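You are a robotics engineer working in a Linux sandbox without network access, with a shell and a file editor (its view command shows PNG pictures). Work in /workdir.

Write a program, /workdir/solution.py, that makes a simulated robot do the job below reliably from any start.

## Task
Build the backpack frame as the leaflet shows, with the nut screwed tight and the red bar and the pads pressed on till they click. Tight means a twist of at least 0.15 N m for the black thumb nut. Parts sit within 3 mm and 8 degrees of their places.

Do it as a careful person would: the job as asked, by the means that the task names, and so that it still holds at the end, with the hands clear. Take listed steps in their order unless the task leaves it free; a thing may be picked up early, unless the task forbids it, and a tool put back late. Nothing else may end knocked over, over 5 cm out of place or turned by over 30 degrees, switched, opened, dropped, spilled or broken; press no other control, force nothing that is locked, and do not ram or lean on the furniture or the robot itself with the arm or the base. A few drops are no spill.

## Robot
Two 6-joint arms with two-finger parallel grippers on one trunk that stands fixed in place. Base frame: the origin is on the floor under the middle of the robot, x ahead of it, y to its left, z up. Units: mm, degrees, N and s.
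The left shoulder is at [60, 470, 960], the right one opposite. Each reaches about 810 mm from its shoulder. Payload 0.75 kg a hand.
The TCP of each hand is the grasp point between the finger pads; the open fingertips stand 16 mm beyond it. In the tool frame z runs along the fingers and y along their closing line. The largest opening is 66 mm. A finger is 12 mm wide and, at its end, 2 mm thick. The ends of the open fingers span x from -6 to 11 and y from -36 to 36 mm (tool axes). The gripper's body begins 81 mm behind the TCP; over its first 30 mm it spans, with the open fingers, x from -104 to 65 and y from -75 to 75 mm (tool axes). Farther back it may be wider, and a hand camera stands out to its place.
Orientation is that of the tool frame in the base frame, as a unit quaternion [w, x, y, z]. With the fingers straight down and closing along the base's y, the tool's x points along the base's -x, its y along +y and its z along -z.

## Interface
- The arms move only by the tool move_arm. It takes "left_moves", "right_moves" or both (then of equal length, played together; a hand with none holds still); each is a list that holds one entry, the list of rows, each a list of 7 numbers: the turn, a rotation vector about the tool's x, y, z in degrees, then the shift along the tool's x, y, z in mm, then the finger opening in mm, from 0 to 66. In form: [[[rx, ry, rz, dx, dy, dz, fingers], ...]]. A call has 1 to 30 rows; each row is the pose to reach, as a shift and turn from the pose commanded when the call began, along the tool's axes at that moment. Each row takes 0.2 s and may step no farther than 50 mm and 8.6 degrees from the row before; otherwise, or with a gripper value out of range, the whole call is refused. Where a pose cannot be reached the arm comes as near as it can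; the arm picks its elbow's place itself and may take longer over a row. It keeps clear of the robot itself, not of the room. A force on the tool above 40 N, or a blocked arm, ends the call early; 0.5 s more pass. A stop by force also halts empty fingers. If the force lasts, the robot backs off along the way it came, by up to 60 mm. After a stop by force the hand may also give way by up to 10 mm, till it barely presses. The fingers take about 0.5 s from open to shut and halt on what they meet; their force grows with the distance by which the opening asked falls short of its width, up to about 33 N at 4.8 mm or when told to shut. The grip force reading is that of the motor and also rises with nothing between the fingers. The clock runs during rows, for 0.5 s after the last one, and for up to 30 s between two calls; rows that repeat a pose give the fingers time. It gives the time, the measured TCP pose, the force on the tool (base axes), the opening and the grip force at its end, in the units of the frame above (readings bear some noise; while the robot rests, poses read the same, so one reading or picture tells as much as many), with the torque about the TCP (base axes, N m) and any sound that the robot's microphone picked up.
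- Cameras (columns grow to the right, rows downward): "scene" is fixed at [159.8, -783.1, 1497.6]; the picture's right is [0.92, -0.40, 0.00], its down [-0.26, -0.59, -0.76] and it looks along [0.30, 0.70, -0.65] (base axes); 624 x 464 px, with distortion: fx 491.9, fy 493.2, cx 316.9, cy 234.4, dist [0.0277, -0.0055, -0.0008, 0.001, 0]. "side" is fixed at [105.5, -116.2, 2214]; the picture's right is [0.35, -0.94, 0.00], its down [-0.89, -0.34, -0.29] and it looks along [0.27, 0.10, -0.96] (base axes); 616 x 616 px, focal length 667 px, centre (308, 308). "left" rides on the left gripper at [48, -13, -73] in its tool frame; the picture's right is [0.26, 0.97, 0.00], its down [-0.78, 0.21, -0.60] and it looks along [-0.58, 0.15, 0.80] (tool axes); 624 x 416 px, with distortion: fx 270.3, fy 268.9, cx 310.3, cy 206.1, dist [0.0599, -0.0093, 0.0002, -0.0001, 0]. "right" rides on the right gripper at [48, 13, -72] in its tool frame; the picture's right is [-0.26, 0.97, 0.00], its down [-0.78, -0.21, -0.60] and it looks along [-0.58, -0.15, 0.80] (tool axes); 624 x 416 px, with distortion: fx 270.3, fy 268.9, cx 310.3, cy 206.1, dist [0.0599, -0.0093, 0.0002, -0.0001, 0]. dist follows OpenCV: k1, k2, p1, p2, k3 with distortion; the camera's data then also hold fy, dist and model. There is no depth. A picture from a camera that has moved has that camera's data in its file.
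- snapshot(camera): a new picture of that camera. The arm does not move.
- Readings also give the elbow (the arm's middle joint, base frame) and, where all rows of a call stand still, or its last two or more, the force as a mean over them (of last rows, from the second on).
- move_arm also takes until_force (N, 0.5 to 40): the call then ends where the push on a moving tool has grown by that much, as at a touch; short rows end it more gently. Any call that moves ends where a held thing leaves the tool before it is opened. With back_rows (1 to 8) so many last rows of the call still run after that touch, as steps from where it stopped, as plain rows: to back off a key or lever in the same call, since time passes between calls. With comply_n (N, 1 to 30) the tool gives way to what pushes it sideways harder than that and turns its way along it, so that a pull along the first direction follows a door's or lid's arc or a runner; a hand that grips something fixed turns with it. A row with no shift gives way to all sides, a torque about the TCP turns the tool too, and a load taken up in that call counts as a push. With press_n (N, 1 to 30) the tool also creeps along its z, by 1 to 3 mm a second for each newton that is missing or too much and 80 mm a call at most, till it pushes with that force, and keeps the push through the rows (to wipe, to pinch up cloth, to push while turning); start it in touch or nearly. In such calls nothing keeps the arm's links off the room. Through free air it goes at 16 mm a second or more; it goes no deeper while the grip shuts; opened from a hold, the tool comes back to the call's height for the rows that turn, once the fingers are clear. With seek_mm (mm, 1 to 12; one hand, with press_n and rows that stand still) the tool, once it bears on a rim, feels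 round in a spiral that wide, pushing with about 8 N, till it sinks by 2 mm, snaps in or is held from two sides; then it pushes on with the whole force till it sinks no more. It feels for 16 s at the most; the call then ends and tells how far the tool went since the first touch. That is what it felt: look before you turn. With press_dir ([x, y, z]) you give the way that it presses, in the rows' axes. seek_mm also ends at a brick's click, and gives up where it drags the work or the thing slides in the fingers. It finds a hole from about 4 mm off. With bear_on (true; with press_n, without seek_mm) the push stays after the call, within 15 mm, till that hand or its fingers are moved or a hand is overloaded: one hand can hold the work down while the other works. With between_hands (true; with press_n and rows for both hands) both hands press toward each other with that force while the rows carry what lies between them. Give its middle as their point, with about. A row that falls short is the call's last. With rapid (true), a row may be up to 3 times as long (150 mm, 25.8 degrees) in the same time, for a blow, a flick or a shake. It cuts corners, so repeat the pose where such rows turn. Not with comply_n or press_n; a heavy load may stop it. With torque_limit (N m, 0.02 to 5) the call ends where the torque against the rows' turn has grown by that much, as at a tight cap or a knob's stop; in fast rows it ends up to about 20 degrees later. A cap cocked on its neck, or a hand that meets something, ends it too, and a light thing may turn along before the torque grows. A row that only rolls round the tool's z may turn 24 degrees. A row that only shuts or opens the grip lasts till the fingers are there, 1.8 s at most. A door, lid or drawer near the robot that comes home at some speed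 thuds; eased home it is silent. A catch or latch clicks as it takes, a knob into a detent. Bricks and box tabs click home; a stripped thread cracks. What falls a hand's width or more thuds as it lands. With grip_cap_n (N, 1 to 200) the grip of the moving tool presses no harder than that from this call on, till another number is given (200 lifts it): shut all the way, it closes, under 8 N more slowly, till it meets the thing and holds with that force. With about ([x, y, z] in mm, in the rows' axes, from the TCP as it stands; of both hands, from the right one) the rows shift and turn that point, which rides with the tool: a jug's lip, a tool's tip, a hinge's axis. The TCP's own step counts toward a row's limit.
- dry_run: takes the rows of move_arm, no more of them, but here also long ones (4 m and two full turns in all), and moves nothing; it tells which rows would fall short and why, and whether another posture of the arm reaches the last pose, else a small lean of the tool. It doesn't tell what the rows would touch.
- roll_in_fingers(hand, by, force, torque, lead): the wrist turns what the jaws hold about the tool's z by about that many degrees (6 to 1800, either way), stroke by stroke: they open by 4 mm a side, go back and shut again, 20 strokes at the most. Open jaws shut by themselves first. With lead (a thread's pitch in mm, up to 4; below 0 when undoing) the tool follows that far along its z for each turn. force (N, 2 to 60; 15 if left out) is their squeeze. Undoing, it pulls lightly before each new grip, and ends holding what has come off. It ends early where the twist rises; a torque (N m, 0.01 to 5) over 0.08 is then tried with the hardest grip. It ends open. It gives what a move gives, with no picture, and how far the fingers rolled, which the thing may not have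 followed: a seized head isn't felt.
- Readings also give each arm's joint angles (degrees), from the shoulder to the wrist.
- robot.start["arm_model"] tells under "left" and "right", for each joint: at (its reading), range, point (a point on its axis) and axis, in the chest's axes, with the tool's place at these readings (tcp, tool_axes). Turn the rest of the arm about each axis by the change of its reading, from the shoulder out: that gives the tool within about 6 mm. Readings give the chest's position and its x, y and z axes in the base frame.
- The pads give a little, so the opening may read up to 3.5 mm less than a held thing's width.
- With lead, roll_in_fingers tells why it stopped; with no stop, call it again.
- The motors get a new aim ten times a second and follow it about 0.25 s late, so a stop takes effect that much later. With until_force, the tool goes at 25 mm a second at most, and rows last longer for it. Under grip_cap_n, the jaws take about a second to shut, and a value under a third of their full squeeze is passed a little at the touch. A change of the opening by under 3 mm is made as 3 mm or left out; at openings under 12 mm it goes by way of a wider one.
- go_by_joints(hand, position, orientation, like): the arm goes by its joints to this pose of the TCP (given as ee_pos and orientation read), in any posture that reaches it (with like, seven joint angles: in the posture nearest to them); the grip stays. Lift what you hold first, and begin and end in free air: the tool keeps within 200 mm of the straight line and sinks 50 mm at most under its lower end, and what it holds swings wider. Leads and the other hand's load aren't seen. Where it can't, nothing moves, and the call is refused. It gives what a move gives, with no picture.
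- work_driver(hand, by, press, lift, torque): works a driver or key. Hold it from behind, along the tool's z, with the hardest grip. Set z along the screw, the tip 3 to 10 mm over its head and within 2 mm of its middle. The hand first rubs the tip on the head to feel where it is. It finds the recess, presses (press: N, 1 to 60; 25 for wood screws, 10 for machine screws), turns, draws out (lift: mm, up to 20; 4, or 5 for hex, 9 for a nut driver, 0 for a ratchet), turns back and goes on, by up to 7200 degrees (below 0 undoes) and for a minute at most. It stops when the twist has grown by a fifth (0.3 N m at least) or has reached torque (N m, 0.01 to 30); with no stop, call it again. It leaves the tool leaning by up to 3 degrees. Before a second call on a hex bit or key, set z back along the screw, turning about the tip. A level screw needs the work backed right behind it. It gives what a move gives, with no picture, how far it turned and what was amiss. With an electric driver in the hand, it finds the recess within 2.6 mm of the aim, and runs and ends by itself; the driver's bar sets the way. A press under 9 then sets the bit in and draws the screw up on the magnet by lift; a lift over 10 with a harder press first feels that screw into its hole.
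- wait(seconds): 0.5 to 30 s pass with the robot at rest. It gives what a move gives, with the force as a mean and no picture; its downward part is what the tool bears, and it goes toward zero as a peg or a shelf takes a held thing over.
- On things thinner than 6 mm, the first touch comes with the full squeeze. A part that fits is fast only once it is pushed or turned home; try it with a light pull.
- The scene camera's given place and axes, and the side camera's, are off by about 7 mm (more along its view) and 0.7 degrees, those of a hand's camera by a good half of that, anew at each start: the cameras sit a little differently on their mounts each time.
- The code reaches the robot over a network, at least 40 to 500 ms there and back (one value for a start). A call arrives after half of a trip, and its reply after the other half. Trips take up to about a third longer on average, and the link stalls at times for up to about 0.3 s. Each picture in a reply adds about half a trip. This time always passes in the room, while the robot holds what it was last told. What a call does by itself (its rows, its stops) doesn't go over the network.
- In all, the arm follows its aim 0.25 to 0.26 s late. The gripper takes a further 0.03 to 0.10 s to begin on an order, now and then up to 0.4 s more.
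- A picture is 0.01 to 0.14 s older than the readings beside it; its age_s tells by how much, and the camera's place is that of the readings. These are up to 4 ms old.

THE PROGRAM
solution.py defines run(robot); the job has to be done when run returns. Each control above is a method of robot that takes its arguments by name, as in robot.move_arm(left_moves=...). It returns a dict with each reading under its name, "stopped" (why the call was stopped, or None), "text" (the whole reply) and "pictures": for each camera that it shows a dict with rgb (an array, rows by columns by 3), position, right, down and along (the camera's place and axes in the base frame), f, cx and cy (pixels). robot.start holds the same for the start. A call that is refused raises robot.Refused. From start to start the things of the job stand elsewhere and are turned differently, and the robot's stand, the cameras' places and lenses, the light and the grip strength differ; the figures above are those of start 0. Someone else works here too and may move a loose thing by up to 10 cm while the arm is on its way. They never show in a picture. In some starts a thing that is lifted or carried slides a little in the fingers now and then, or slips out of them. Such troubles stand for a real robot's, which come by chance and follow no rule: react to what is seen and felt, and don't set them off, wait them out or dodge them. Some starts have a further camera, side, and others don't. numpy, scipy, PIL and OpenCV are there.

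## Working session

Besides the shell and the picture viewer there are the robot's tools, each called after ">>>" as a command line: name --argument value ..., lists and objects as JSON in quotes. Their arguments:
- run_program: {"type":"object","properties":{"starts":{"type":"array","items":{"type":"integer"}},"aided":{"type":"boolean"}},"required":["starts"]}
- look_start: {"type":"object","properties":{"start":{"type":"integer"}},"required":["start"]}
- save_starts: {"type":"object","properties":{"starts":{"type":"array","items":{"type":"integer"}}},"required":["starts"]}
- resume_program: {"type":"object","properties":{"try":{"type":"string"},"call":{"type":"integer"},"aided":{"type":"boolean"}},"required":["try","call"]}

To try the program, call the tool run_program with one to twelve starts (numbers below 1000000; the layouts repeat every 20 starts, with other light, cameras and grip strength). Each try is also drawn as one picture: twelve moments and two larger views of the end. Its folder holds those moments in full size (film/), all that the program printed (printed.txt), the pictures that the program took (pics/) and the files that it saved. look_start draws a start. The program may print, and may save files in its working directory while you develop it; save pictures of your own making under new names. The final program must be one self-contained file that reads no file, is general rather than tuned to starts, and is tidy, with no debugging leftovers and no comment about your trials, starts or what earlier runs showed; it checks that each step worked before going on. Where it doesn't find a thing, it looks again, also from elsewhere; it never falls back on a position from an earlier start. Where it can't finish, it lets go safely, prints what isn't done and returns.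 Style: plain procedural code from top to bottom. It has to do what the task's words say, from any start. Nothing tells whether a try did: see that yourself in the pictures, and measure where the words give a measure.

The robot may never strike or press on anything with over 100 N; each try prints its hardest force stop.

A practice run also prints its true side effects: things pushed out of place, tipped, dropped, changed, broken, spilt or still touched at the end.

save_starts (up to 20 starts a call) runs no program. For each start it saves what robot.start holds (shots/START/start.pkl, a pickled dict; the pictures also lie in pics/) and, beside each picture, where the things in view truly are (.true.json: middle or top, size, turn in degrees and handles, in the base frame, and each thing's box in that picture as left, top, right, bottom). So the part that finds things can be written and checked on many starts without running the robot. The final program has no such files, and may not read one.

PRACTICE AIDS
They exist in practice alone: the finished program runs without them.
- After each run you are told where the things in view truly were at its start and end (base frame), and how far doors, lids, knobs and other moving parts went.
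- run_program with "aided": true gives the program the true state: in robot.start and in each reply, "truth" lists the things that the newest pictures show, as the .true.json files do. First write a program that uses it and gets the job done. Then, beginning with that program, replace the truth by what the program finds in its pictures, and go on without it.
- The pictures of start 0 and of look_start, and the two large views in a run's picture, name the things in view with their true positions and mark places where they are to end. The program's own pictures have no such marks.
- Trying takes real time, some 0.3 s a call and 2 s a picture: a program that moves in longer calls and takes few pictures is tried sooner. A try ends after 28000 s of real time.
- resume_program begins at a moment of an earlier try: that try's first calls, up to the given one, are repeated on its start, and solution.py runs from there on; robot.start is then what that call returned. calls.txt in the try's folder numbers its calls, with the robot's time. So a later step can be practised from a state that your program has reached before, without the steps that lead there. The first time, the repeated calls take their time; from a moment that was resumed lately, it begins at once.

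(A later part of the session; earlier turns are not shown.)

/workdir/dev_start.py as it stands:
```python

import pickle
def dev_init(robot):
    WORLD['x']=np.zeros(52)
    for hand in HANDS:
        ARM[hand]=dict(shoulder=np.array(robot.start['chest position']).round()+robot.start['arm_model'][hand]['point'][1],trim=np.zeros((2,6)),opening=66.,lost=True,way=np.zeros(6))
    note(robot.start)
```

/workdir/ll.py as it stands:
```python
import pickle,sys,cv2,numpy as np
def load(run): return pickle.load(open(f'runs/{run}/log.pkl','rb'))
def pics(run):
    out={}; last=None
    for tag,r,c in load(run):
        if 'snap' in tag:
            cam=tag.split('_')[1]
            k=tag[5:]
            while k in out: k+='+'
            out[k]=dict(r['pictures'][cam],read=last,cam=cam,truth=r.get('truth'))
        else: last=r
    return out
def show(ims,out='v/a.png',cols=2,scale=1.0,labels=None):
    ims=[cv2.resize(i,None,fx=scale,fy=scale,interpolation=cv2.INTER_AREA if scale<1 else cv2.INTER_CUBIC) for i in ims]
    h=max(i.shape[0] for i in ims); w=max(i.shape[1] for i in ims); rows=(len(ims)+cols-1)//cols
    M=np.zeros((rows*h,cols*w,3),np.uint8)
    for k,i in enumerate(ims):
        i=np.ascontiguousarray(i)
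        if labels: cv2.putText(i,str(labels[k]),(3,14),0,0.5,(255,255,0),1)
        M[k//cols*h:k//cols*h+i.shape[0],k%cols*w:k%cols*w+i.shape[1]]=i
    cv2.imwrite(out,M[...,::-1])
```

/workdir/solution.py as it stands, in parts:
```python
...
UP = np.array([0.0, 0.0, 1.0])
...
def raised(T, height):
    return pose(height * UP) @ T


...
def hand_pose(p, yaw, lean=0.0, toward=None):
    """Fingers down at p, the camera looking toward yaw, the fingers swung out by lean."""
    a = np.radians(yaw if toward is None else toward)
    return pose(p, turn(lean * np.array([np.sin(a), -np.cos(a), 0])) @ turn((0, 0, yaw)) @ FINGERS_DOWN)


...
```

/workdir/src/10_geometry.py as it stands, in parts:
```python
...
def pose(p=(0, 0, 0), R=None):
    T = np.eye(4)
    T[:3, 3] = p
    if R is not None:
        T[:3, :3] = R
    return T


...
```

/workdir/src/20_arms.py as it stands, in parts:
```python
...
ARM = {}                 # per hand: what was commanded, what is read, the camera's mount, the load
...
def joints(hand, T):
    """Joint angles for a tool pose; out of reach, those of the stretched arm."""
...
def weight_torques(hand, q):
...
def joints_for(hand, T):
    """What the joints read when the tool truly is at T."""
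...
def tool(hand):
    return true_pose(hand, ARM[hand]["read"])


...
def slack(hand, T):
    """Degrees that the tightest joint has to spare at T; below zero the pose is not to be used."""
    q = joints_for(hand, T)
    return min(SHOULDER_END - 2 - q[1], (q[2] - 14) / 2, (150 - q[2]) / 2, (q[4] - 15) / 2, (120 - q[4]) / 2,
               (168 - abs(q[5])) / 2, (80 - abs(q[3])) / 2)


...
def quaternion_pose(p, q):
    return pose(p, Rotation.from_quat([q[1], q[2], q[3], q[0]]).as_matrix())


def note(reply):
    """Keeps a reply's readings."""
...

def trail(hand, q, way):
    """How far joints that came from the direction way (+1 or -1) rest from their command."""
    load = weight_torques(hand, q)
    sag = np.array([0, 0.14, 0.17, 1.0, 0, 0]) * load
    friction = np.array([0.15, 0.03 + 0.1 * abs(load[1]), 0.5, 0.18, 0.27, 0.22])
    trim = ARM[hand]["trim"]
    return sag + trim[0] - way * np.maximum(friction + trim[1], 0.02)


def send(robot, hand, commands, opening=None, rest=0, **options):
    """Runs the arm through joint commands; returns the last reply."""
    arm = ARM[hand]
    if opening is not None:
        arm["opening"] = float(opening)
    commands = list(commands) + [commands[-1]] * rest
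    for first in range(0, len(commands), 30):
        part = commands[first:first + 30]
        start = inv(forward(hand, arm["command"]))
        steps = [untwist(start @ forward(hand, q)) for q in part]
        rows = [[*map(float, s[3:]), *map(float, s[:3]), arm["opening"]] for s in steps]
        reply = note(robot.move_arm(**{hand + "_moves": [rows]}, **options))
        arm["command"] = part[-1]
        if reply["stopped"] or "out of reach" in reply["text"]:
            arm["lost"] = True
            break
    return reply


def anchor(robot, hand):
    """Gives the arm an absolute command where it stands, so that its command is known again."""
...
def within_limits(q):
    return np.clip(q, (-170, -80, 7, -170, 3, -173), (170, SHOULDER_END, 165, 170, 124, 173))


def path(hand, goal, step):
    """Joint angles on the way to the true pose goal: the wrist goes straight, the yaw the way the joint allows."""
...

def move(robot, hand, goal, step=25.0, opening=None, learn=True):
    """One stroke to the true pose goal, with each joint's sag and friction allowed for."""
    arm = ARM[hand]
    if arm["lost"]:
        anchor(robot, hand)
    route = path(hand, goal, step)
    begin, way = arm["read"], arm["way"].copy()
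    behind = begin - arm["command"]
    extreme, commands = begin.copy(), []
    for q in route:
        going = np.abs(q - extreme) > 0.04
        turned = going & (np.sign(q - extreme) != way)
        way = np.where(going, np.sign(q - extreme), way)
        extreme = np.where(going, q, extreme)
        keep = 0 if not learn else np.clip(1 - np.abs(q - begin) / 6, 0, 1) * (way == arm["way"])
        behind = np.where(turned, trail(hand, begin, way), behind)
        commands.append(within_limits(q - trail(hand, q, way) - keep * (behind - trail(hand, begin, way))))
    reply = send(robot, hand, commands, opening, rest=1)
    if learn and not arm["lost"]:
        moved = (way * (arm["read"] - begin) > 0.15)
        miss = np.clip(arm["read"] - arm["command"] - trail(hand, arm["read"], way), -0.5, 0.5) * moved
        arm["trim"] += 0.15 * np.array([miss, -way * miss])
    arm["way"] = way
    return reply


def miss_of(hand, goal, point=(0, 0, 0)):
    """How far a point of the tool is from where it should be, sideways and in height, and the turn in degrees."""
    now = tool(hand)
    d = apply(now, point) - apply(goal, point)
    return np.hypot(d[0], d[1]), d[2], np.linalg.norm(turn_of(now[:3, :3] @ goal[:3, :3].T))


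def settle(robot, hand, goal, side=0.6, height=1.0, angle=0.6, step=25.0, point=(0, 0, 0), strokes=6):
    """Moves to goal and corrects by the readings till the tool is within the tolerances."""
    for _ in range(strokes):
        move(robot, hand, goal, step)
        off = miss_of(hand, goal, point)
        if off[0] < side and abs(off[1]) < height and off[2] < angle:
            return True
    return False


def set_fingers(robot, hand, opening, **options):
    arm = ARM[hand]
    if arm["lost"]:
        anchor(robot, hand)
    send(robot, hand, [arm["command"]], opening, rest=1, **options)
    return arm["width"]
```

```bash
cd /workdir && cat > t.py <<'E'
import pickle,numpy as np,ll
exec(open('src/10_geometry.py').read()); exec(open('src/20_arms.py').read())
np.set_printoptions(suppress=True,linewidth=200,precision=2,floatmode='fixed',sign=' ')
ARM['left']=dict(shoulder=np.array([60,470,960.]));ARM['right']=dict(shoulder=np.array([60,-470,960.]))
L=ll.load('005_start2')
n=0;pc=None
for tag,r,c in L:
    if tag!='step': continue
    h='right'
    q=joints(h,quaternion_pose(r[h+'_ee_pos'],r[h+'_orientation'])); qc=joints(h,pose(c[h][0],c[h][1]))
    if pc is not None and np.abs(qc-pc).max()>1e-4:
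        n+=1
        if n<45: print(r['t'],c[h][0]-pp,np.array(r[h+'_ee_pos'])-pr,qc-pc,q-pq,q-qc)
    pc=qc;pq=q;pp=c[h][0];pr=np.array(r[h+'_ee_pos'])
E
python t.py
```

```text
56.3 [ 0.00  0.00  2.00] [-0.70 -0.70  0.00] [ 0.00 -0.16 -0.13 -0.00  0.29  0.00] [ 0.00  0.01 -0.05 -0.01  0.37  0.01] [ 0.11  0.62  1.18  0.07 -0.48 -0.27]
57.0 [ 0.00  0.00  2.00] [ 0.10  0.10  0.70] [ 0.00 -0.16 -0.14 -0.00  0.29  0.00] [ 0.01  0.06 -0.27 -0.02  0.37  0.13] [ 0.12  0.84  1.04  0.05 -0.40 -0.14]
57.8 [ 0.00  0.00  2.00] [ 0.00 -0.10  0.80] [ 0.00 -0.16 -0.14 -0.00  0.29  0.00] [-0.04  0.06 -0.31  0.10  0.49 -0.20] [ 0.07  1.06  0.87  0.15 -0.21 -0.35]
58.6 [ 0.00  0.00  2.00] [-0.50 -0.50  0.10] [ 0.00 -0.15 -0.14 -0.00  0.30  0.00] [-0.00 -0.04  0.03 -0.01  0.18  0.00] [ 0.07  1.18  1.04  0.15 -0.32 -0.35]
59.3 [ 0.00  0.00  2.00] [-0.30  0.00  0.80] [ 0.00 -0.15 -0.14 -0.00  0.30  0.00] [ 0.06 -0.06 -0.07 -0.12  0.21  0.23] [ 0.13  1.27  1.12  0.03 -0.41 -0.12]
62.1 [ 0.00  0.00 -2.00] [ 0.50 -0.10  0.70] [ 0.00  0.15  0.14  0.00 -0.30 -0.00] [-0.09 -0.05 -0.05  0.12  0.02 -0.26] [ 0.05  1.07  0.93  0.15 -0.09 -0.37]
62.9 [ 0.00  0.00 -2.00] [ 0.40  0.30  0.30] [ 0.00  0.15  0.14  0.00 -0.30 -0.00] [ 0.03  0.01 -0.07 -0.11 -0.03  0.19] [ 0.08  0.93  0.71  0.04  0.17 -0.18]
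63.7 [ 0.00  0.00 -2.00] [ 0.50  0.80  0.30] [ 0.00  0.16  0.14  0.00 -0.29 -0.00] [-0.01  0.00 -0.04  0.11 -0.20 -0.06] [ 0.07  0.77  0.53  0.15  0.27 -0.23]
64.4 [ 0.00  0.00 -2.00] [ 1.30  1.00  0.20] [ 0.00  0.16  0.14  0.00 -0.29 -0.00] [-0.03 -0.00  0.02  0.02 -0.50 -0.04] [ 0.04  0.61  0.41  0.17  0.06 -0.27]
65.2 [ 0.00  0.00 -2.00] [ 0.70  0.90  0.20] [ 0.00  0.16  0.13  0.00 -0.29 -0.00] [ 0.02  0.00 -0.01  0.01 -0.32  0.01] [ 0.06  0.45  0.27  0.18  0.04 -0.26]
66.0 [ 0.00  0.00 -2.00] [ 0.60  0.20  0.00] [ 0.00  0.16  0.13  0.00 -0.29 -0.00] [-0.03  0.01  0.00  0.01 -0.17 -0.04] [ 0.03  0.30  0.14  0.19  0.16 -0.30]
66.7 [ 0.00  0.00 -2.00] [ 0.20  0.20 -2.30] [ 0.00  0.16  0.13  0.00 -0.29 -0.00] [ 0.03  0.29 -0.04 -0.11 -0.17  0.09] [ 0.06  0.43 -0.03  0.08  0.28 -0.21]
67.5 [ 0.00  0.00 -2.00] [ 0.40  0.10 -2.40] [ 0.00  0.16  0.13  0.00 -0.29 -0.00] [-0.02  0.27  0.03  0.01 -0.29 -0.03] [ 0.04  0.53 -0.13  0.09  0.28 -0.24]
68.2 [ 0.00  0.00 -2.00] [ 0.10  0.00 -1.50] [ 0.00  0.17  0.12  0.00 -0.29 -0.00] [-0.04  0.09  0.16  0.11 -0.33 -0.10] [-0.00  0.46 -0.09  0.20  0.24 -0.33]
69.0 [ 0.00  0.00 -2.00] [ 0.00  0.10 -2.00] [ 0.00  0.17  0.12  0.00 -0.29 -0.00] [ 0.01  0.18  0.09  0.00 -0.28  0.01] [ 0.00  0.47 -0.12  0.20  0.25 -0.32]
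69.8 [ 0.00  0.00 -2.00] [ 0.40  0.20 -2.00] [ 0.00  0.17  0.12  0.00 -0.29 -0.00] [ 0.02  0.20  0.07 -0.10 -0.35  0.06] [ 0.02  0.50 -0.17  0.10  0.18 -0.26]
70.5 [ 0.00  0.00 -2.00] [ 0.20  0.10 -1.80] [ 0.00  0.17  0.11  0.00 -0.29 -0.00] [-0.01  0.19  0.03  0.00 -0.22 -0.01] [ 0.01  0.53 -0.25  0.10  0.24 -0.27]
73.5 [ 0.00  0.00  4.00] [-0.90 -0.90 -0.90] [ 0.00 -0.34 -0.23 -0.00  0.57  0.00] [-0.00  0.03  0.09 -0.01  0.20  0.01] [ 0.01  0.90  0.07  0.09 -0.13 -0.27]
74.2 [ 0.00  0.00  4.00] [-1.80 -1.30 -0.50] [ 0.00 -0.33 -0.24 -0.00  0.58  0.00] [ 0.01  0.07 -0.10  0.05  0.76  0.10] [ 0.03  1.30  0.22  0.15  0.05 -0.17]
75.0 [ 0.00  0.00  4.00] [-1.20 -1.50  0.10] [ 0.00 -0.33 -0.25 -0.00  0.58  0.00] [ 0.00 -0.11  0.14 -0.11  0.38 -0.06] [ 0.03  1.51  0.61  0.04 -0.15 -0.23]
75.7 [ 0.00  0.00  4.00] [-0.70 -0.40  0.80] [ 0.00 -0.32 -0.26 -0.00  0.58  0.00] [-0.00  0.03 -0.26  0.07  0.64  0.08] [ 0.03  1.86  0.62  0.12 -0.09 -0.15]
76.5 [ 0.00  0.00  4.00] [-0.30 -0.30  1.50] [ 0.00 -0.31 -0.28 -0.00  0.59  0.00] [ 0.00 -0.02 -0.32 -0.01  0.66  0.01] [ 0.03  2.15  0.58  0.10 -0.02 -0.14]
77.3 [ 0.00  0.00  4.00] [-0.20 -0.10  3.60] [ 0.00 -0.31 -0.29 -0.00  0.59  0.00] [ 0.01 -0.35 -0.14 -0.00  0.48  0.01] [ 0.04  2.12  0.73  0.10 -0.14 -0.13]
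78.0 [ 0.00  0.00  4.00] [ 0.60  0.40  4.00] [ 0.00 -0.30 -0.30 -0.00  0.60  0.00] [-0.01 -0.20 -0.47 -0.00  0.68 -0.01] [ 0.02  2.21  0.55  0.10 -0.06 -0.15]
78.8 [ 0.00  0.00  4.00] [ 0.00 -0.10  4.00] [ 0.00 -0.29 -0.31 -0.00  0.60  0.00] [-0.01 -0.44 -0.04  0.01  0.31 -0.01] [ 0.01  2.07  0.82  0.11 -0.34 -0.16]
81.6 [ 0.00  0.00 -4.00] [ 0.60  0.60  1.20] [ 0.00  0.29  0.31  0.00 -0.60 -0.00] [-0.00 -0.13  0.02  0.01 -0.21 -0.01] [ 0.01  1.64  0.54  0.12  0.05 -0.17]
82.4 [ 0.00  0.00 -4.00] [ 1.30  1.20  0.40] [ 0.00  0.30  0.30  0.00 -0.60 -0.00] [-0.01 -0.00 -0.03  0.03 -0.46 -0.14] [ 0.00  1.34  0.21  0.15  0.18 -0.30]
83.1 [ 0.00  0.00 -4.00] [ 1.20  1.20  0.20] [ 0.00  0.31  0.29  0.00 -0.59 -0.00] [ 0.00  0.01 -0.00  0.01 -0.49  0.11] [ 0.00  1.04 -0.09  0.16  0.29 -0.19]
83.9 [ 0.00  0.00 -4.00] [ 0.40  0.30 -1.70] [ 0.00  0.31  0.28  0.00 -0.59 -0.00] [ 0.02 -0.01  0.42 -0.08 -0.82  0.06] [ 0.02  0.72  0.06  0.07  0.06 -0.13]
84.7 [ 0.00  0.00 -4.00] [ 1.00  0.80 -0.60] [ 0.00  0.32  0.26  0.00 -0.58 -0.00] [ 0.02  0.05  0.09 -0.08 -0.54  0.05] [ 0.04  0.44 -0.11 -0.01  0.10 -0.07]
87.5 [ 1.00  0.00  0.00] [-0.60 -0.50 -1.90] [-0.08  0.13 -0.24  0.02  0.10 -0.09] [-0.02  0.16  0.09  0.09 -0.00 -0.07] [ 0.10  0.47  0.21  0.07 -0.00 -0.05]
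88.3 [ 1.00  0.00  0.00] [ 0.10 -0.30 -1.00] [-0.08  0.13 -0.24  0.02  0.11 -0.09] [-0.03  0.15 -0.08 -0.00  0.09 -0.03] [ 0.15  0.49  0.37  0.05 -0.02  0.00]
89.1 [ 1.00  0.00  0.00] [ 0.60 -0.70 -1.40] [-0.08  0.13 -0.24  0.02  0.11 -0.09] [-0.11  0.20 -0.09  0.01  0.05 -0.11] [ 0.12  0.55  0.52  0.05 -0.07 -0.02]
89.8 [ 1.00  0.00  0.00] [ 0.50  0.40  0.20] [-0.08  0.13 -0.24  0.02  0.11 -0.09] [-0.01  0.10 -0.22  0.00  0.12 -0.01] [ 0.19  0.52  0.54  0.03 -0.06  0.06]
90.6 [ 1.00  0.00  0.00] [ 0.70 -0.70 -0.70] [-0.08  0.14 -0.24  0.02  0.11 -0.09] [-0.12  0.06  0.03  0.02 -0.09 -0.13] [ 0.16  0.45  0.81  0.04 -0.26  0.02]
91.4 [ 1.00  0.00  0.00] [ 0.60  0.60 -0.10] [-0.08  0.14 -0.24  0.02  0.11 -0.09] [ 0.00  0.16 -0.27 -0.00  0.11  0.00] [ 0.24  0.47  0.78  0.02 -0.26  0.11]
94.2 [-1.00  0.00  0.00] [ 0.50  0.30  0.10] [ 0.08 -0.14  0.24 -0.02 -0.11  0.09] [-0.01  0.10 -0.19  0.00  0.10 -0.01] [ 0.15  0.71  0.34  0.04 -0.05  0.01]
94.9 [-1.00  0.00  0.00] [ 0.00 -0.10 -0.10] [ 0.08 -0.14  0.24 -0.02 -0.11  0.09] [-0.01 -0.00  0.03  0.00 -0.02 -0.01] [ 0.06  0.84  0.13  0.06  0.03 -0.09]
95.7 [-1.00  0.00  0.00] [-0.70 -0.60 -0.80] [ 0.08 -0.13  0.24 -0.02 -0.11  0.09] [-0.03 -0.05  0.25  0.10 -0.12 -0.08] [-0.05  0.92  0.14  0.17  0.02 -0.25]
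96.5 [-1.00  0.00  0.00] [-0.10  0.00 -0.20] [ 0.08 -0.13  0.24 -0.02 -0.11  0.09] [ 0.01  0.00  0.04 -0.00 -0.04  0.01] [-0.12  1.06 -0.06  0.19  0.09 -0.33]
97.2 [-1.00  0.00  0.00] [-0.30 -0.20 -0.80] [ 0.08 -0.13  0.24 -0.02 -0.11  0.09] [ 0.01  0.10 -0.02 -0.02  0.09  0.14] [-0.19  1.29 -0.32  0.18  0.28 -0.28]
98.0 [-1.00  0.00  0.00] [-1.00 -0.70 -1.50] [ 0.08 -0.13  0.24 -0.02 -0.10  0.09] [-0.01 -0.04  0.39  0.10 -0.26 -0.06] [-0.28  1.38 -0.17  0.30  0.13 -0.43]
98.7 [-1.00  0.00  0.00] [-0.90 -1.30 -1.30] [ 0.08 -0.13  0.24 -0.02 -0.10  0.09] [ 0.03 -0.08  0.40 -0.20 -0.16  0.13] [-0.33  1.43 -0.01  0.11  0.07 -0.39]
99.5 [-1.00  0.00  0.00] [-1.80 -0.30 -1.70] [ 0.08 -0.13  0.24 -0.02 -0.10  0.09] [ 0.09  0.01  0.31  0.07 -0.08  0.05] [-0.32  1.58  0.06  0.20  0.09 -0.43]
```

```bash
cd /workdir && python - <<'E'
s=open('src/20_arms.py').read()
a=s.index('def trail(');b=s.index('def send(')
s=s[:a]+'''def trail(hand, q, way):
    """How far joints that came from the direction way (+1 or -1) rest from their command."""
    load = weight_torques(hand, q)
    sag = np.array([0, 0.14, 0.13, 0.6, 0, 0]) * load
    return sag - way * np.array([0.14, 0.03 + 0.1 * abs(load[1]), 0.42, 0.18, 0.25, 0.2])


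'''+s[b:]
a=s.index('def move(');b=s.index('def miss_of(')
s=s[:a]+'''def move(robot, hand, goal, step=25.0, opening=None):
    """One stroke to the true pose goal, with each joint's sag and friction allowed for."""
    arm = ARM[hand]
    if arm["lost"]:
        anchor(robot, hand)
    begin, way = arm["read"], arm["way"]
    extra = (begin - arm["command"] - trail(hand, begin, way)) * np.abs(way)
    extreme, commands = begin, []
    for q in path(hand, goal, step):
        going = np.abs(q - extreme) > 0.06
        way = np.where(going, np.sign(q - extreme), way)
        extreme = np.where(going, q, extreme)
        kept = np.clip(extra, -0.8, 0.8) * np.clip(1.2 - np.abs(q - begin) / 12, 0, 1) * (way == arm["way"])
        commands.append(within_limits(q - trail(hand, q, way) - kept))
    arm["way"] = way
    return send(robot, hand, commands, opening, rest=1)


'''+s[b:]
a=s.index('def settle(');b=s.index('def set_fingers(')
s=s[:a]+'''def settle(robot, hand, goal, onward=-UP, side=0.5, along=1.0, angle=0.6, point=(0, 0, 0), strokes=7):
    """Runs up to a near goal again and again, every joint from the side it will go on from, till it is met."""
    arm = ARM[hand]
    if arm["lost"]:
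        anchor(robot, hand)
    q, back = joints_for(hand, goal), joints_for(hand, pose(-7 * onward) @ goal)
    way = np.where(q >= back, 1.0, -1.0)
    back -= way * np.array([0.2, 0.2, 0.3, 0.4, 0.4, 0.4])
    behind = trail(hand, q, way)
    for stroke in range(strokes):
        run_up = [back - trail(hand, q, -way)] * 2 + list(np.linspace(back, q, 4) - behind)
        send(robot, hand, [within_limits(c) for c in run_up], rest=1)
        arm["way"] = way
        off = miss_of(hand, goal, point, onward)
        print('   ', np.array(off), arm['read']-q)
        if arm["lost"] or off[0] < side and abs(off[1]) < along and off[2] < angle:
            return not arm["lost"]
        behind += (arm["read"] - q) * (0.9 if stroke == 0 else 0.6)
    return False


'''+s[b:]
s=s.replace('''def miss_of(hand, goal, point=(0, 0, 0)):
    """How far a point of the tool is from where it should be, sideways and in height, and the turn in degrees."""''','''def miss_of(hand, goal, point=(0, 0, 0), onward=-UP):
    """How far a point of the tool is from where it should be, across and along onward, and the turn in degrees."""''')
s=s.replace("return np.hypot(d[0], d[1]), d[2], np","return np.linalg.norm(np.cross(d, onward)), d @ onward, np")
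open('src/20_arms.py','w').write(s)
E
cat > exp.py <<'E'
def run(robot):
    np.set_printoptions(suppress=True,linewidth=170,precision=2,floatmode='fixed',sign=' ')
    dev_init(robot); rng=np.random.default_rng(1)
    h='left'; anchor(robot,h)
    for i in range(9):
        while True:
            G=hand_pose([rng.uniform(350,480),rng.uniform(0,300),rng.uniform(830,850)],rng.uniform(-120,60),rng.uniform(0,25))
            if 0<slack(h,raised(G,-40))<15: break
        move(robot,h,G); print('far',joints_for(h,G),np.array(miss_of(h,G)))
        settle(robot,h,raised(G,-20),side=0.01,strokes=5)
        for d in(24,28,32,40):
            g=raised(G,-d); move(robot,h,g,4); print(' d',d,np.array(miss_of(h,g)),ARM[h]['read']-joints_for(h,g))
E
cat > mk.sh <<'E'
#!/bin/bash
# usage: mk.sh [exp.py]
cat src/*.py > solution.py
if [ -n "$1" ]; then cat dev_start.py $1 >> solution.py; fi
python -m py_compile solution.py
E
chmod +x mk.sh; ./mk.sh exp.py
```

```text
(no output)
```

>>> run_program --starts '[3]' --aided true

```text
start 3: the program ran to its end; ended at 172 s after 92 calls; force stops 0; side effects: none; picture: runs/007_start3/film.png
truly, at the start (base frame, mm): frame stay middle [594.0, -354.0, 761.0], turned 97.0 degrees; frame stay middle [601.0, -413.0, 761.0], turned 97.0 degrees; teal hip plate middle [598.0, 373.0, 758.0], turned -89.0 degrees; red top bar middle [605.0, 288.0, 756.0], turned -89.0 degrees; black thumb nut middle [496.0, 251.0, 754.0], turned 126.0 degrees; shoulder pad middle [466.0, 373.0, 757.0], turned -89.0 degrees; shoulder pad middle [403.0, 372.0, 757.0], turned -89.0 degrees; lumbar pad middle [420.0, 277.0, 759.0], turned 1.0 degrees; pad board middle [539.0, 327.0, 748.0], turned -89.0 degrees; backpack frame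 sheet middle [520.0, 30.0, 755.0], turned -90.0 degrees
truly, at the end (base frame, mm): frame stay middle [594.0, -354.0, 761.0], turned 97.0 degrees; frame stay middle [601.0, -413.0, 761.0], turned 97.0 degrees; teal hip plate middle [598.0, 373.0, 758.0], turned -89.0 degrees; red top bar middle [605.0, 288.0, 756.0], turned -89.0 degrees; black thumb nut middle [496.0, 251.0, 754.0], turned 126.0 degrees; shoulder pad middle [466.0, 373.0, 757.0], turned -89.0 degrees; shoulder pad middle [403.0, 372.0, 757.0], turned -89.0 degrees; lumbar pad middle [420.0, 277.0, 759.0], turned 1.0 degrees; backpack frame sheet middle [520.0, 30.0, 755.0], turned -90.0 degrees; pad board middle [539.0, 327.0, 748.0], turned -89.0 degrees; leaflet middle [788.0, -50.0, 873.0], turned -99.0 degrees
9.61] [ 0.97 -0.17  0.27]
    [ 1.82  2.33  0.12] [ 0.05  0.11  0.46  0.32 -0.50 -0.30]
    [ 0.84 -2.87  0.39] [-0.08 -0.46 -0.02 -0.23  0.30  0.52]
    [ 0.97 -0.07  0.29] [ 0.11  0.03 -0.11 -0.32 -0.15  0.32]
    [ 0.50 -0.27  0.27] [-0.01 -0.07  0.07  0.20 -0.18 -0.29]
    [ 0.97 -0.37  0.14] [-0.11  0.10 -0.26 -0.05  0.28 -0.15]
 d 24 [ 0.12  0.03  0.14] [-0.01  0.07 -0.11 -0.02  0.14 -0.09]
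 d 28 [ 0.54  0.53  0.24] [ 0.07  0.09 -0.01  0.01  0.02 -0.17]
 d 32 [ 0.69 -1.67  0.15] [ 0.03 -0.39  0.19 -0.16  0.05  0.16]
 d 40 [ 0.29  1.13  0.25] [ 0.09  0.14  0.03 -0.22 -0.29  0.35]
far [-46.74  31.21  95.74   1.16  38.34  -3.65] [ 2.42  1.79  0.27]
    [ 0.31 -0.81  0.27] [-0.03 -0.07 -0.11 -0.03  0.28 -0.25]
    [ 1.10  0.19  0.16] [ 0.04 -0.14  0.29 -0.06 -0.16  0.25]
    [ 0.81  0.69  0.38] [-0.13 -0.07  0.39  0.13 -0.68 -0.18]
    [ 0.23  0.69  0.16] [-0.11  0.06  0.08  0.31 -0.20 -0.33]
    [ 0.15 -0.11  0.17] [ 0.04  0.05 -0.13 -0.14  0.19  0.27]
 d 24 [ 1.04 -0.51  0.11] [ 0.18 -0.03 -0.10 -0.18  0.22  0.32]
 d 28 [ 1.05  0.09  0.18] [ 0.12  0.04 -0.08  0.06  0.18 -0.02]
 d 32 [ 0.18 -0.41  0.35] [-0.12  0.03 -0.21  0.38  0.38 -0.64]
 d 40 [ 0.50  0.49  0.34] [ 0.05 -0.11  0.41 -0.20 -0.61  0.10]
far [ -53.26   29.37  100.66   28.91   50.55 -100.80] [ 0.44  0.28  0.27]
    [ 0.81 -0.42  0.25] [ 0.07 -0.26  0.28 -0.15 -0.24  0.07]
    [ 1.36 -0.02  0.41] [-0.13  0.08 -0.12  0.16 -0.09  0.14]
    [ 0.53  0.48  0.52] [-0.11  0.24 -0.25 -0.01  0.56 -0.20]
    [ 0.83  0.28  0.14] [-0.02 -0.04  0.11 -0.14 -0.01 -0.00]
    [ 0.45 -0.22  0.41] [-0.08 -0.07  0.09  0.19 -0.15  0.13]
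 d 24 [ 0.52 -0.52  0.22] [ 0.09 -0.11  0.05 -0.01 -0.16 -0.01]
 d 28 [ 0.63  0.58  0.43] [-0.08  0.05  0.06  0.01 -0.08 -0.55]
 d 32 [ 1.06  0.68  0.42] [-0.03  0.14  0.01  0.27  0.22 -0.08]
 d 40 [ 0.76 -0.52  0.44] [ 0.13 -0.04 -0.16 -0.43 -0.02  0.16]
far [-41.71  46.84  70.31 -17.92  48.10  50.48] [ 0.83  0.37  0.12]
    [ 0.67 -0.33  0.25] [ 0.02 -0.12  0.20 -0.36 -0.11  0.37]
    [ 1.09  1.37  0.40] [ 0.02  0.14 -0.06  0.26  0.27 -0.15]
    [ 1.19 -0.63  0.11] [-0.09  0.05 -0.22  0.09  0.03 -0.24]
    [ 0.73  0.87  0.33] [-0.05  0.01  0.13  0.10 -0.05 -0.39]
    [ 1.06 -0.03  0.37] [-0.13 -0.09  0.14  0.17 -0.03  0.13]
 d 24 [ 1.26  1.77  0.15] [ 0.05  0.04  0.29 -0.05 -0.18  0.08]
 d 28 [ 0.20  0.07  0.45] [ 0.03 -0.10  0.27 -0.19 -0.38 -0.16]
 d 32 [ 1.13  0.37  0.33] [ 0.10  0.01  0.03 -0.12  0.29  0.33]
 d 40 [ 3.12  3.47  0.73] [-0.03  0.18  0.29  0.12  0.24 -0.14]
```

```bash
cd /workdir && cat > exp.py <<'E'
def run(robot):
    np.set_printoptions(suppress=True,linewidth=170,precision=2,floatmode='fixed',sign=' ')
    dev_init(robot)
    h='left'; anchor(robot,h)
    G=hand_pose([420,150,830],-40,10)
    move(robot,h,G)
    def stroke(G,rest=1,n=4,extra=np.zeros(6)):
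        q, back = joints_for(h, G), joints_for(h, raised(G,7))
        way = np.where(q >= back, 1.0, -1.0)
        back -= way * np.array([0.2, 0.2, 0.3, 0.4, 0.4, 0.4])
        behind = trail(h, q, way)
        send(robot,h,[back - trail(h, q, -way)] * 2 + list(np.linspace(back, q, n) - behind+extra),rest=rest)
        print(tool(h)[:3,3]-G[:3,3],ARM[h]['read']-q-extra)
    print('same')
    for i in range(8): stroke(G)
    print('same rest 6')
    for i in range(8): stroke(G,6)
    print('slow')
    for i in range(8): stroke(G,1,14)
    print('waist steps')
    for i in range(14): stroke(G,extra=np.array([.03*i,0,0,0,0,0]))
    print('elbow steps')
    for i in range(14): stroke(G,extra=np.array([0,0,.03*i,0,0,0]))
    print('hold')
    for i in range(8):
        send(robot,h,[ARM[h]['command']]); print(tool(h)[:3,3]-G[:3,3],ARM[h]['read']-joints_for(h,G))
    for i in range(4):
        note(robot.wait(seconds=3)); print(tool(h)[:3,3]-G[:3,3],ARM[h]['read']-joints_for(h,G))
E
./mk.sh exp.py
```

```text
(no output)
```

>>> run_program --starts '[3]' --aided true

```text
start 3: the program ran to its end; ended at 154 s after 66 calls; force stops 0; side effects: none; picture: runs/008_start3/film.png
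truly, at the start (base frame, mm): frame stay middle [594.0, -354.0, 761.0], turned 97.0 degrees; frame stay middle [601.0, -413.0, 761.0], turned 97.0 degrees; teal hip plate middle [598.0, 373.0, 758.0], turned -89.0 degrees; red top bar middle [605.0, 288.0, 756.0], turned -89.0 degrees; black thumb nut middle [496.0, 251.0, 754.0], turned 126.0 degrees; shoulder pad middle [466.0, 373.0, 757.0], turned -89.0 degrees; shoulder pad middle [403.0, 372.0, 757.0], turned -89.0 degrees; lumbar pad middle [420.0, 277.0, 759.0], turned 1.0 degrees; pad board middle [539.0, 327.0, 748.0], turned -89.0 degrees; backpack frame sheet middle [520.0, 30.0, 755.0], turned -90.0 degrees
truly, at the end (base frame, mm): frame stay middle [594.0, -354.0, 761.0], turned 97.0 degrees; frame stay middle [601.0, -413.0, 761.0], turned 97.0 degrees; teal hip plate middle [598.0, 373.0, 758.0], turned -89.0 degrees; red top bar middle [605.0, 288.0, 756.0], turned -89.0 degrees; black thumb nut middle [496.0, 251.0, 754.0], turned 126.0 degrees; shoulder pad middle [466.0, 373.0, 757.0], turned -89.0 degrees; shoulder pad middle [403.0, 372.0, 757.0], turned -89.0 degrees; lumbar pad middle [420.0, 277.0, 759.0], turned 1.0 degrees; backpack frame sheet middle [520.0, 30.0, 755.0], turned -90.0 degrees; pad board middle [539.0, 327.0, 748.0], turned -89.0 degrees; leaflet middle [788.0, -50.0, 873.0], turned -99.0 degrees
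.07  0.04  0.02  0.03  0.07  0.19]
[ 0.20  0.60 -0.30] [ 0.08 -0.02  0.10 -0.05 -0.10  0.15]
[-0.10  1.30 -0.40] [ 0.10 -0.04  0.15  0.04  0.02  0.11]
waist steps
[ 0.50  0.70  0.00] [ 0.10 -0.08  0.15  0.02 -0.21  0.01]
[ 0.40  1.20  0.30] [ 0.01 -0.13  0.17  0.33 -0.08 -0.24]
[ 0.30  1.00 -0.10] [ 0.09 -0.02  0.04 -0.12  0.06  0.26]
[ 0.90  1.10  0.40] [ 0.04 -0.04 -0.02  0.13  0.09 -0.28]
[ 0.70  0.90  0.20] [ 0.03 -0.04  0.03 -0.05 -0.01  0.11]
[ 2.00  1.30  0.60] [ 0.10  0.05 -0.22  0.07  0.20  0.13]
[ 1.20  1.90  0.30] [ 0.12 -0.05  0.00 -0.11  0.13  0.04]
[ 2.00  1.70  0.30] [ 0.08  0.04 -0.14  0.06  0.12  0.18]
[ 1.40  1.00  0.40] [-0.05  0.08 -0.25  0.03  0.30  0.10]
[ 1.30  2.50  0.10] [ 0.01 -0.04  0.02  0.14  0.19  0.23]
[ 1.90  3.00 -0.50] [ 0.09 -0.08  0.27  0.10 -0.28  0.25]
[ 2.00  3.50  0.00] [ 0.07 -0.10  0.17  0.23 -0.01 -0.18]
[ 1.90  2.80 -0.20] [ 0.04 -0.16  0.36  0.01 -0.44  0.32]
[ 2.00  3.60 -0.10] [ 0.00 -0.14  0.29  0.29 -0.18 -0.27]
elbow steps
[ 0.30  0.90  0.00] [ 0.07 -0.05  0.08  0.10 -0.01  0.04]
[-1.00  0.90  0.30] [-0.02 -0.18  0.21  0.07  0.07 -0.03]
[-0.60  0.60 -0.30] [-0.03 -0.09  0.16  0.12 -0.11  0.04]
[-0.80  0.50 -0.60] [-0.06 -0.07  0.17  0.12 -0.16  0.01]
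[-1.00  1.40 -0.80] [ 0.04 -0.06  0.15  0.01  0.04 -0.08]
[-1.00  1.20 -1.00] [-0.04 -0.05  0.16  0.22 -0.08 -0.14]
[-1.00  1.50 -1.60] [ 0.04 -0.04  0.25  0.05 -0.26  0.04]
[-0.80  1.10 -1.30] [ 0.02 -0.01  0.09  0.06 -0.16  0.01]
[-0.50  2.50 -0.20] [ 0.10 -0.26  0.27  0.26 -0.17 -0.17]
[-0.80  2.10 -1.70] [ 0.15  0.03  0.02 -0.09  0.02  0.24]
[-0.40  2.40 -1.50] [ 0.11 -0.11  0.23  0.25 -0.36 -0.01]
[-0.90  2.70 -3.60] [ 0.18  0.40 -0.34 -0.03  0.47  0.20]
[-1.60  2.00 -1.60] [ 0.01 -0.09  0.14  0.15 -0.13 -0.06]
[-1.20  3.00 -2.70] [ 0.05  0.06  0.06  0.39 -0.04 -0.31]
hold
[-1.30  3.20 -2.90] [ 0.07  0.05  0.52  0.39 -0.09 -0.29]
[-1.40  3.30 -3.10] [ 0.09  0.10  0.46  0.32  0.02 -0.23]
[-1.90  3.30 -3.20] [ 0.04  0.05  0.57  0.33 -0.04 -0.28]
[-1.90  3.40 -3.40] [ 0.05  0.06  0.60  0.33 -0.08 -0.27]
[-2.00  3.50 -3.60] [ 0.05  0.06  0.64  0.33 -0.12 -0.27]
[-2.00  3.50 -3.90] [ 0.07  0.14  0.55  0.27 -0.01 -0.21]
[-2.00  3.60 -4.00] [ 0.08  0.14  0.57  0.27 -0.03 -0.20]
[-2.10  3.60 -4.20] [ 0.07  0.15  0.60  0.27 -0.07 -0.21]
[-2.10  4.00 -4.80] [ 0.13  0.23  0.60  0.20 -0.03 -0.11]
[-2.20  4.20 -5.30] [ 0.14  0.25  0.67  0.20 -0.13 -0.10]
[-2.20  4.60 -5.70] [ 0.15  0.32  0.62  0.28  0.00 -0.14]
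[-2.20  4.70 -6.00] [ 0.16  0.34  0.65  0.28 -0.05 -0.13]
```

```bash
cd /workdir && cat runs/008*/printed.txt
```

```text
same
[-0.30  0.20  0.30] [-0.05 -0.08  0.06  0.13  0.04 -0.09]
[-0.30  0.10  0.10] [-0.10 -0.02  0.01  0.28  0.08 -0.13]
[-0.50  0.30  0.60] [-0.07 -0.19  0.22  0.20 -0.11 -0.16]
[ 0.40  1.50 -0.40] [ 0.09 -0.04  0.15  0.25 -0.05 -0.03]
[ 0.30 -0.50 -0.20] [-0.06  0.12 -0.17  0.13  0.08 -0.11]
[ 0.70  0.00  0.50] [ 0.09  0.07 -0.26 -0.12  0.27  0.31]
[ 0.50  0.60 -0.60] [ 0.08  0.12 -0.09  0.06  0.10 -0.03]
[-0.90 -0.30 -0.10] [-0.16 -0.10  0.22  0.22 -0.20 -0.27]
same rest 6
[-0.80  0.20 -0.20] [-0.09 -0.08  0.19  0.16 -0.09 -0.26]
[-0.60  0.40 -0.40] [-0.10 -0.04  0.15  0.28 -0.04 -0.13]
[-0.80  0.20 -0.60] [-0.10  0.08 -0.05  0.17  0.24 -0.17]
[-0.30  1.20 -0.30] [ 0.12 -0.09  0.21 -0.13 -0.03  0.34]
[ 0.80  0.70  0.00] [ 0.04  0.05 -0.10  0.27  0.11 -0.20]
[-0.10  0.10  0.30] [-0.09 -0.02 -0.04  0.29  0.13 -0.23]
[ 0.00  0.70 -0.80] [ 0.04  0.07  0.03  0.08  0.03 -0.24]
[-0.30  0.60 -0.30] [ 0.01 -0.00  0.06  0.06  0.07  0.01]
slow
[-0.60  0.40 -0.20] [ 0.01 -0.05  0.13 -0.07  0.01 -0.02]
[ 0.30  1.30 -0.30] [ 0.13 -0.01  0.07  0.04  0.07  0.02]
[-0.30  0.60 -0.20] [-0.04  0.01  0.01  0.22  0.15 -0.14]
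[ 1.00  1.90 -1.70] [ 0.23  0.16  0.09  0.06 -0.12 -0.25]
[-0.30  0.40 -0.40] [ 0.03  0.01  0.06 -0.08  0.02 -0.03]
[ 0.10  0.80 -0.50] [ 0.07  0.04  0.02  0.03  0.07  0.19]
[ 0.20  0.60 -0.30] [ 0.08 -0.02  0.10 -0.05 -0.10  0.15]
[-0.10  1.30 -0.40] [ 0.10 -0.04  0.15  0.04  0.02  0.11]
waist steps
[ 0.50  0.70  0.00] [ 0.10 -0.08  0.15  0.02 -0.21  0.01]
[ 0.40  1.20  0.30] [ 0.01 -0.13  0.17  0.33 -0.08 -0.24]
[ 0.30  1.00 -0.10] [ 0.09 -0.02  0.04 -0.12  0.06  0.26]
[ 0.90  1.10  0.40] [ 0.04 -0.04 -0.02  0.13  0.09 -0.28]
[ 0.70  0.90  0.20] [ 0.03 -0.04  0.03 -0.05 -0.01  0.11]
[ 2.00  1.30  0.60] [ 0.10  0.05 -0.22  0.07  0.20  0.13]
[ 1.20  1.90  0.30] [ 0.12 -0.05  0.00 -0.11  0.13  0.04]
[ 2.00  1.70  0.30] [ 0.08  0.04 -0.14  0.06  0.12  0.18]
[ 1.40  1.00  0.40] [-0.05  0.08 -0.25  0.03  0.30  0.10]
[ 1.30  2.50  0.10] [ 0.01 -0.04  0.02  0.14  0.19  0.23]
[ 1.90  3.00 -0.50] [ 0.09 -0.08  0.27  0.10 -0.28  0.25]
[ 2.00  3.50  0.00] [ 0.07 -0.10  0.17  0.23 -0.01 -0.18]
[ 1.90  2.80 -0.20] [ 0.04 -0.16  0.36  0.01 -0.44  0.32]
[ 2.00  3.60 -0.10] [ 0.00 -0.14  0.29  0.29 -0.18 -0.27]
elbow steps
[ 0.30  0.90  0.00] [ 0.07 -0.05  0.08  0.10 -0.01  0.04]
[-1.00  0.90  0.30] [-0.02 -0.18  0.21  0.07  0.07 -0.03]
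[-0.60  0.60 -0.30] [-0.03 -0.09  0.16  0.12 -0.11  0.04]
[-0.80  0.50 -0.60] [-0.06 -0.07  0.17  0.12 -0.16  0.01]
[-1.00  1.40 -0.80] [ 0.04 -0.06  0.15  0.01  0.04 -0.08]
[-1.00  1.20 -1.00] [-0.04 -0.05  0.16  0.22 -0.08 -0.14]
[-1.00  1.50 -1.60] [ 0.04 -0.04  0.25  0.05 -0.26  0.04]
[-0.80  1.10 -1.30] [ 0.02 -0.01  0.09  0.06 -0.16  0.01]
[-0.50  2.50 -0.20] [ 0.10 -0.26  0.27  0.26 -0.17 -0.17]
[-0.80  2.10 -1.70] [ 0.15  0.03  0.02 -0.09  0.02  0.24]
[-0.40  2.40 -1.50] [ 0.11 -0.11  0.23  0.25 -0.36 -0.01]
[-0.90  2.70 -3.60] [ 0.18  0.40 -0.34 -0.03  0.47  0.20]
[-1.60  2.00 -1.60] [ 0.01 -0.09  0.14  0.15 -0.13 -0.06]
[-1.20  3.00 -2.70] [ 0.05  0.06  0.06  0.39 -0.04 -0.31]
hold
[-1.30  3.20 -2.90] [ 0.07  0.05  0.52  0.39 -0.09 -0.29]
[-1.40  3.30 -3.10] [ 0.09  0.10  0.46  0.32  0.02 -0.23]
[-1.90  3.30 -3.20] [ 0.04  0.05  0.57  0.33 -0.04 -0.28]
[-1.90  3.40 -3.40] [ 0.05  0.06  0.60  0.33 -0.08 -0.27]
[-2.00  3.50 -3.60] [ 0.05  0.06  0.64  0.33 -0.12 -0.27]
[-2.00  3.50 -3.90] [ 0.07  0.14  0.55  0.27 -0.01 -0.21]
[-2.00  3.60 -4.00] [ 0.08  0.14  0.57  0.27 -0.03 -0.20]
[-2.10  3.60 -4.20] [ 0.07  0.15  0.60  0.27 -0.07 -0.21]
[-2.10  4.00 -4.80] [ 0.13  0.23  0.60  0.20 -0.03 -0.11]
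[-2.20  4.20 -5.30] [ 0.14  0.25  0.67  0.20 -0.13 -0.10]
[-2.20  4.60 -5.70] [ 0.15  0.32  0.62  0.28  0.00 -0.14]
[-2.20  4.70 -6.00] [ 0.16  0.34  0.65  0.28 -0.05 -0.13]
```

```bash
cd /workdir && python -c "
import ll,numpy as np,cv2
P=ll.pics('004_start10')
np.set_printoptions(precision=8); print(P['left_13']['position'],P['left_13']['right'])
g=lambda k,x,y,w,h:cv2.resize((255*(P[k]['rgb'][y:y+h,x:x+w]/255.)**.8).astype(np.uint8),(600,400),interpolation=cv2.INTER_CUBIC)
ims=[g('left_16',170,60,240,160),g('left_16',390,80,210,140),g('left_17',230,0,330,220),g('left_18',0,90,120,80),g('left_19',450,130,120,80),g('left_4',510,190,114,76),g('left_18',80,0,480,320),g('right_2',250,336,120,80),g('right_15',60,20,240,160)]
ll.show(ims,cols=3)
"
```

```text
[422.6 264.7 966.4] [-0.2575  0.9663  0.0061]
```

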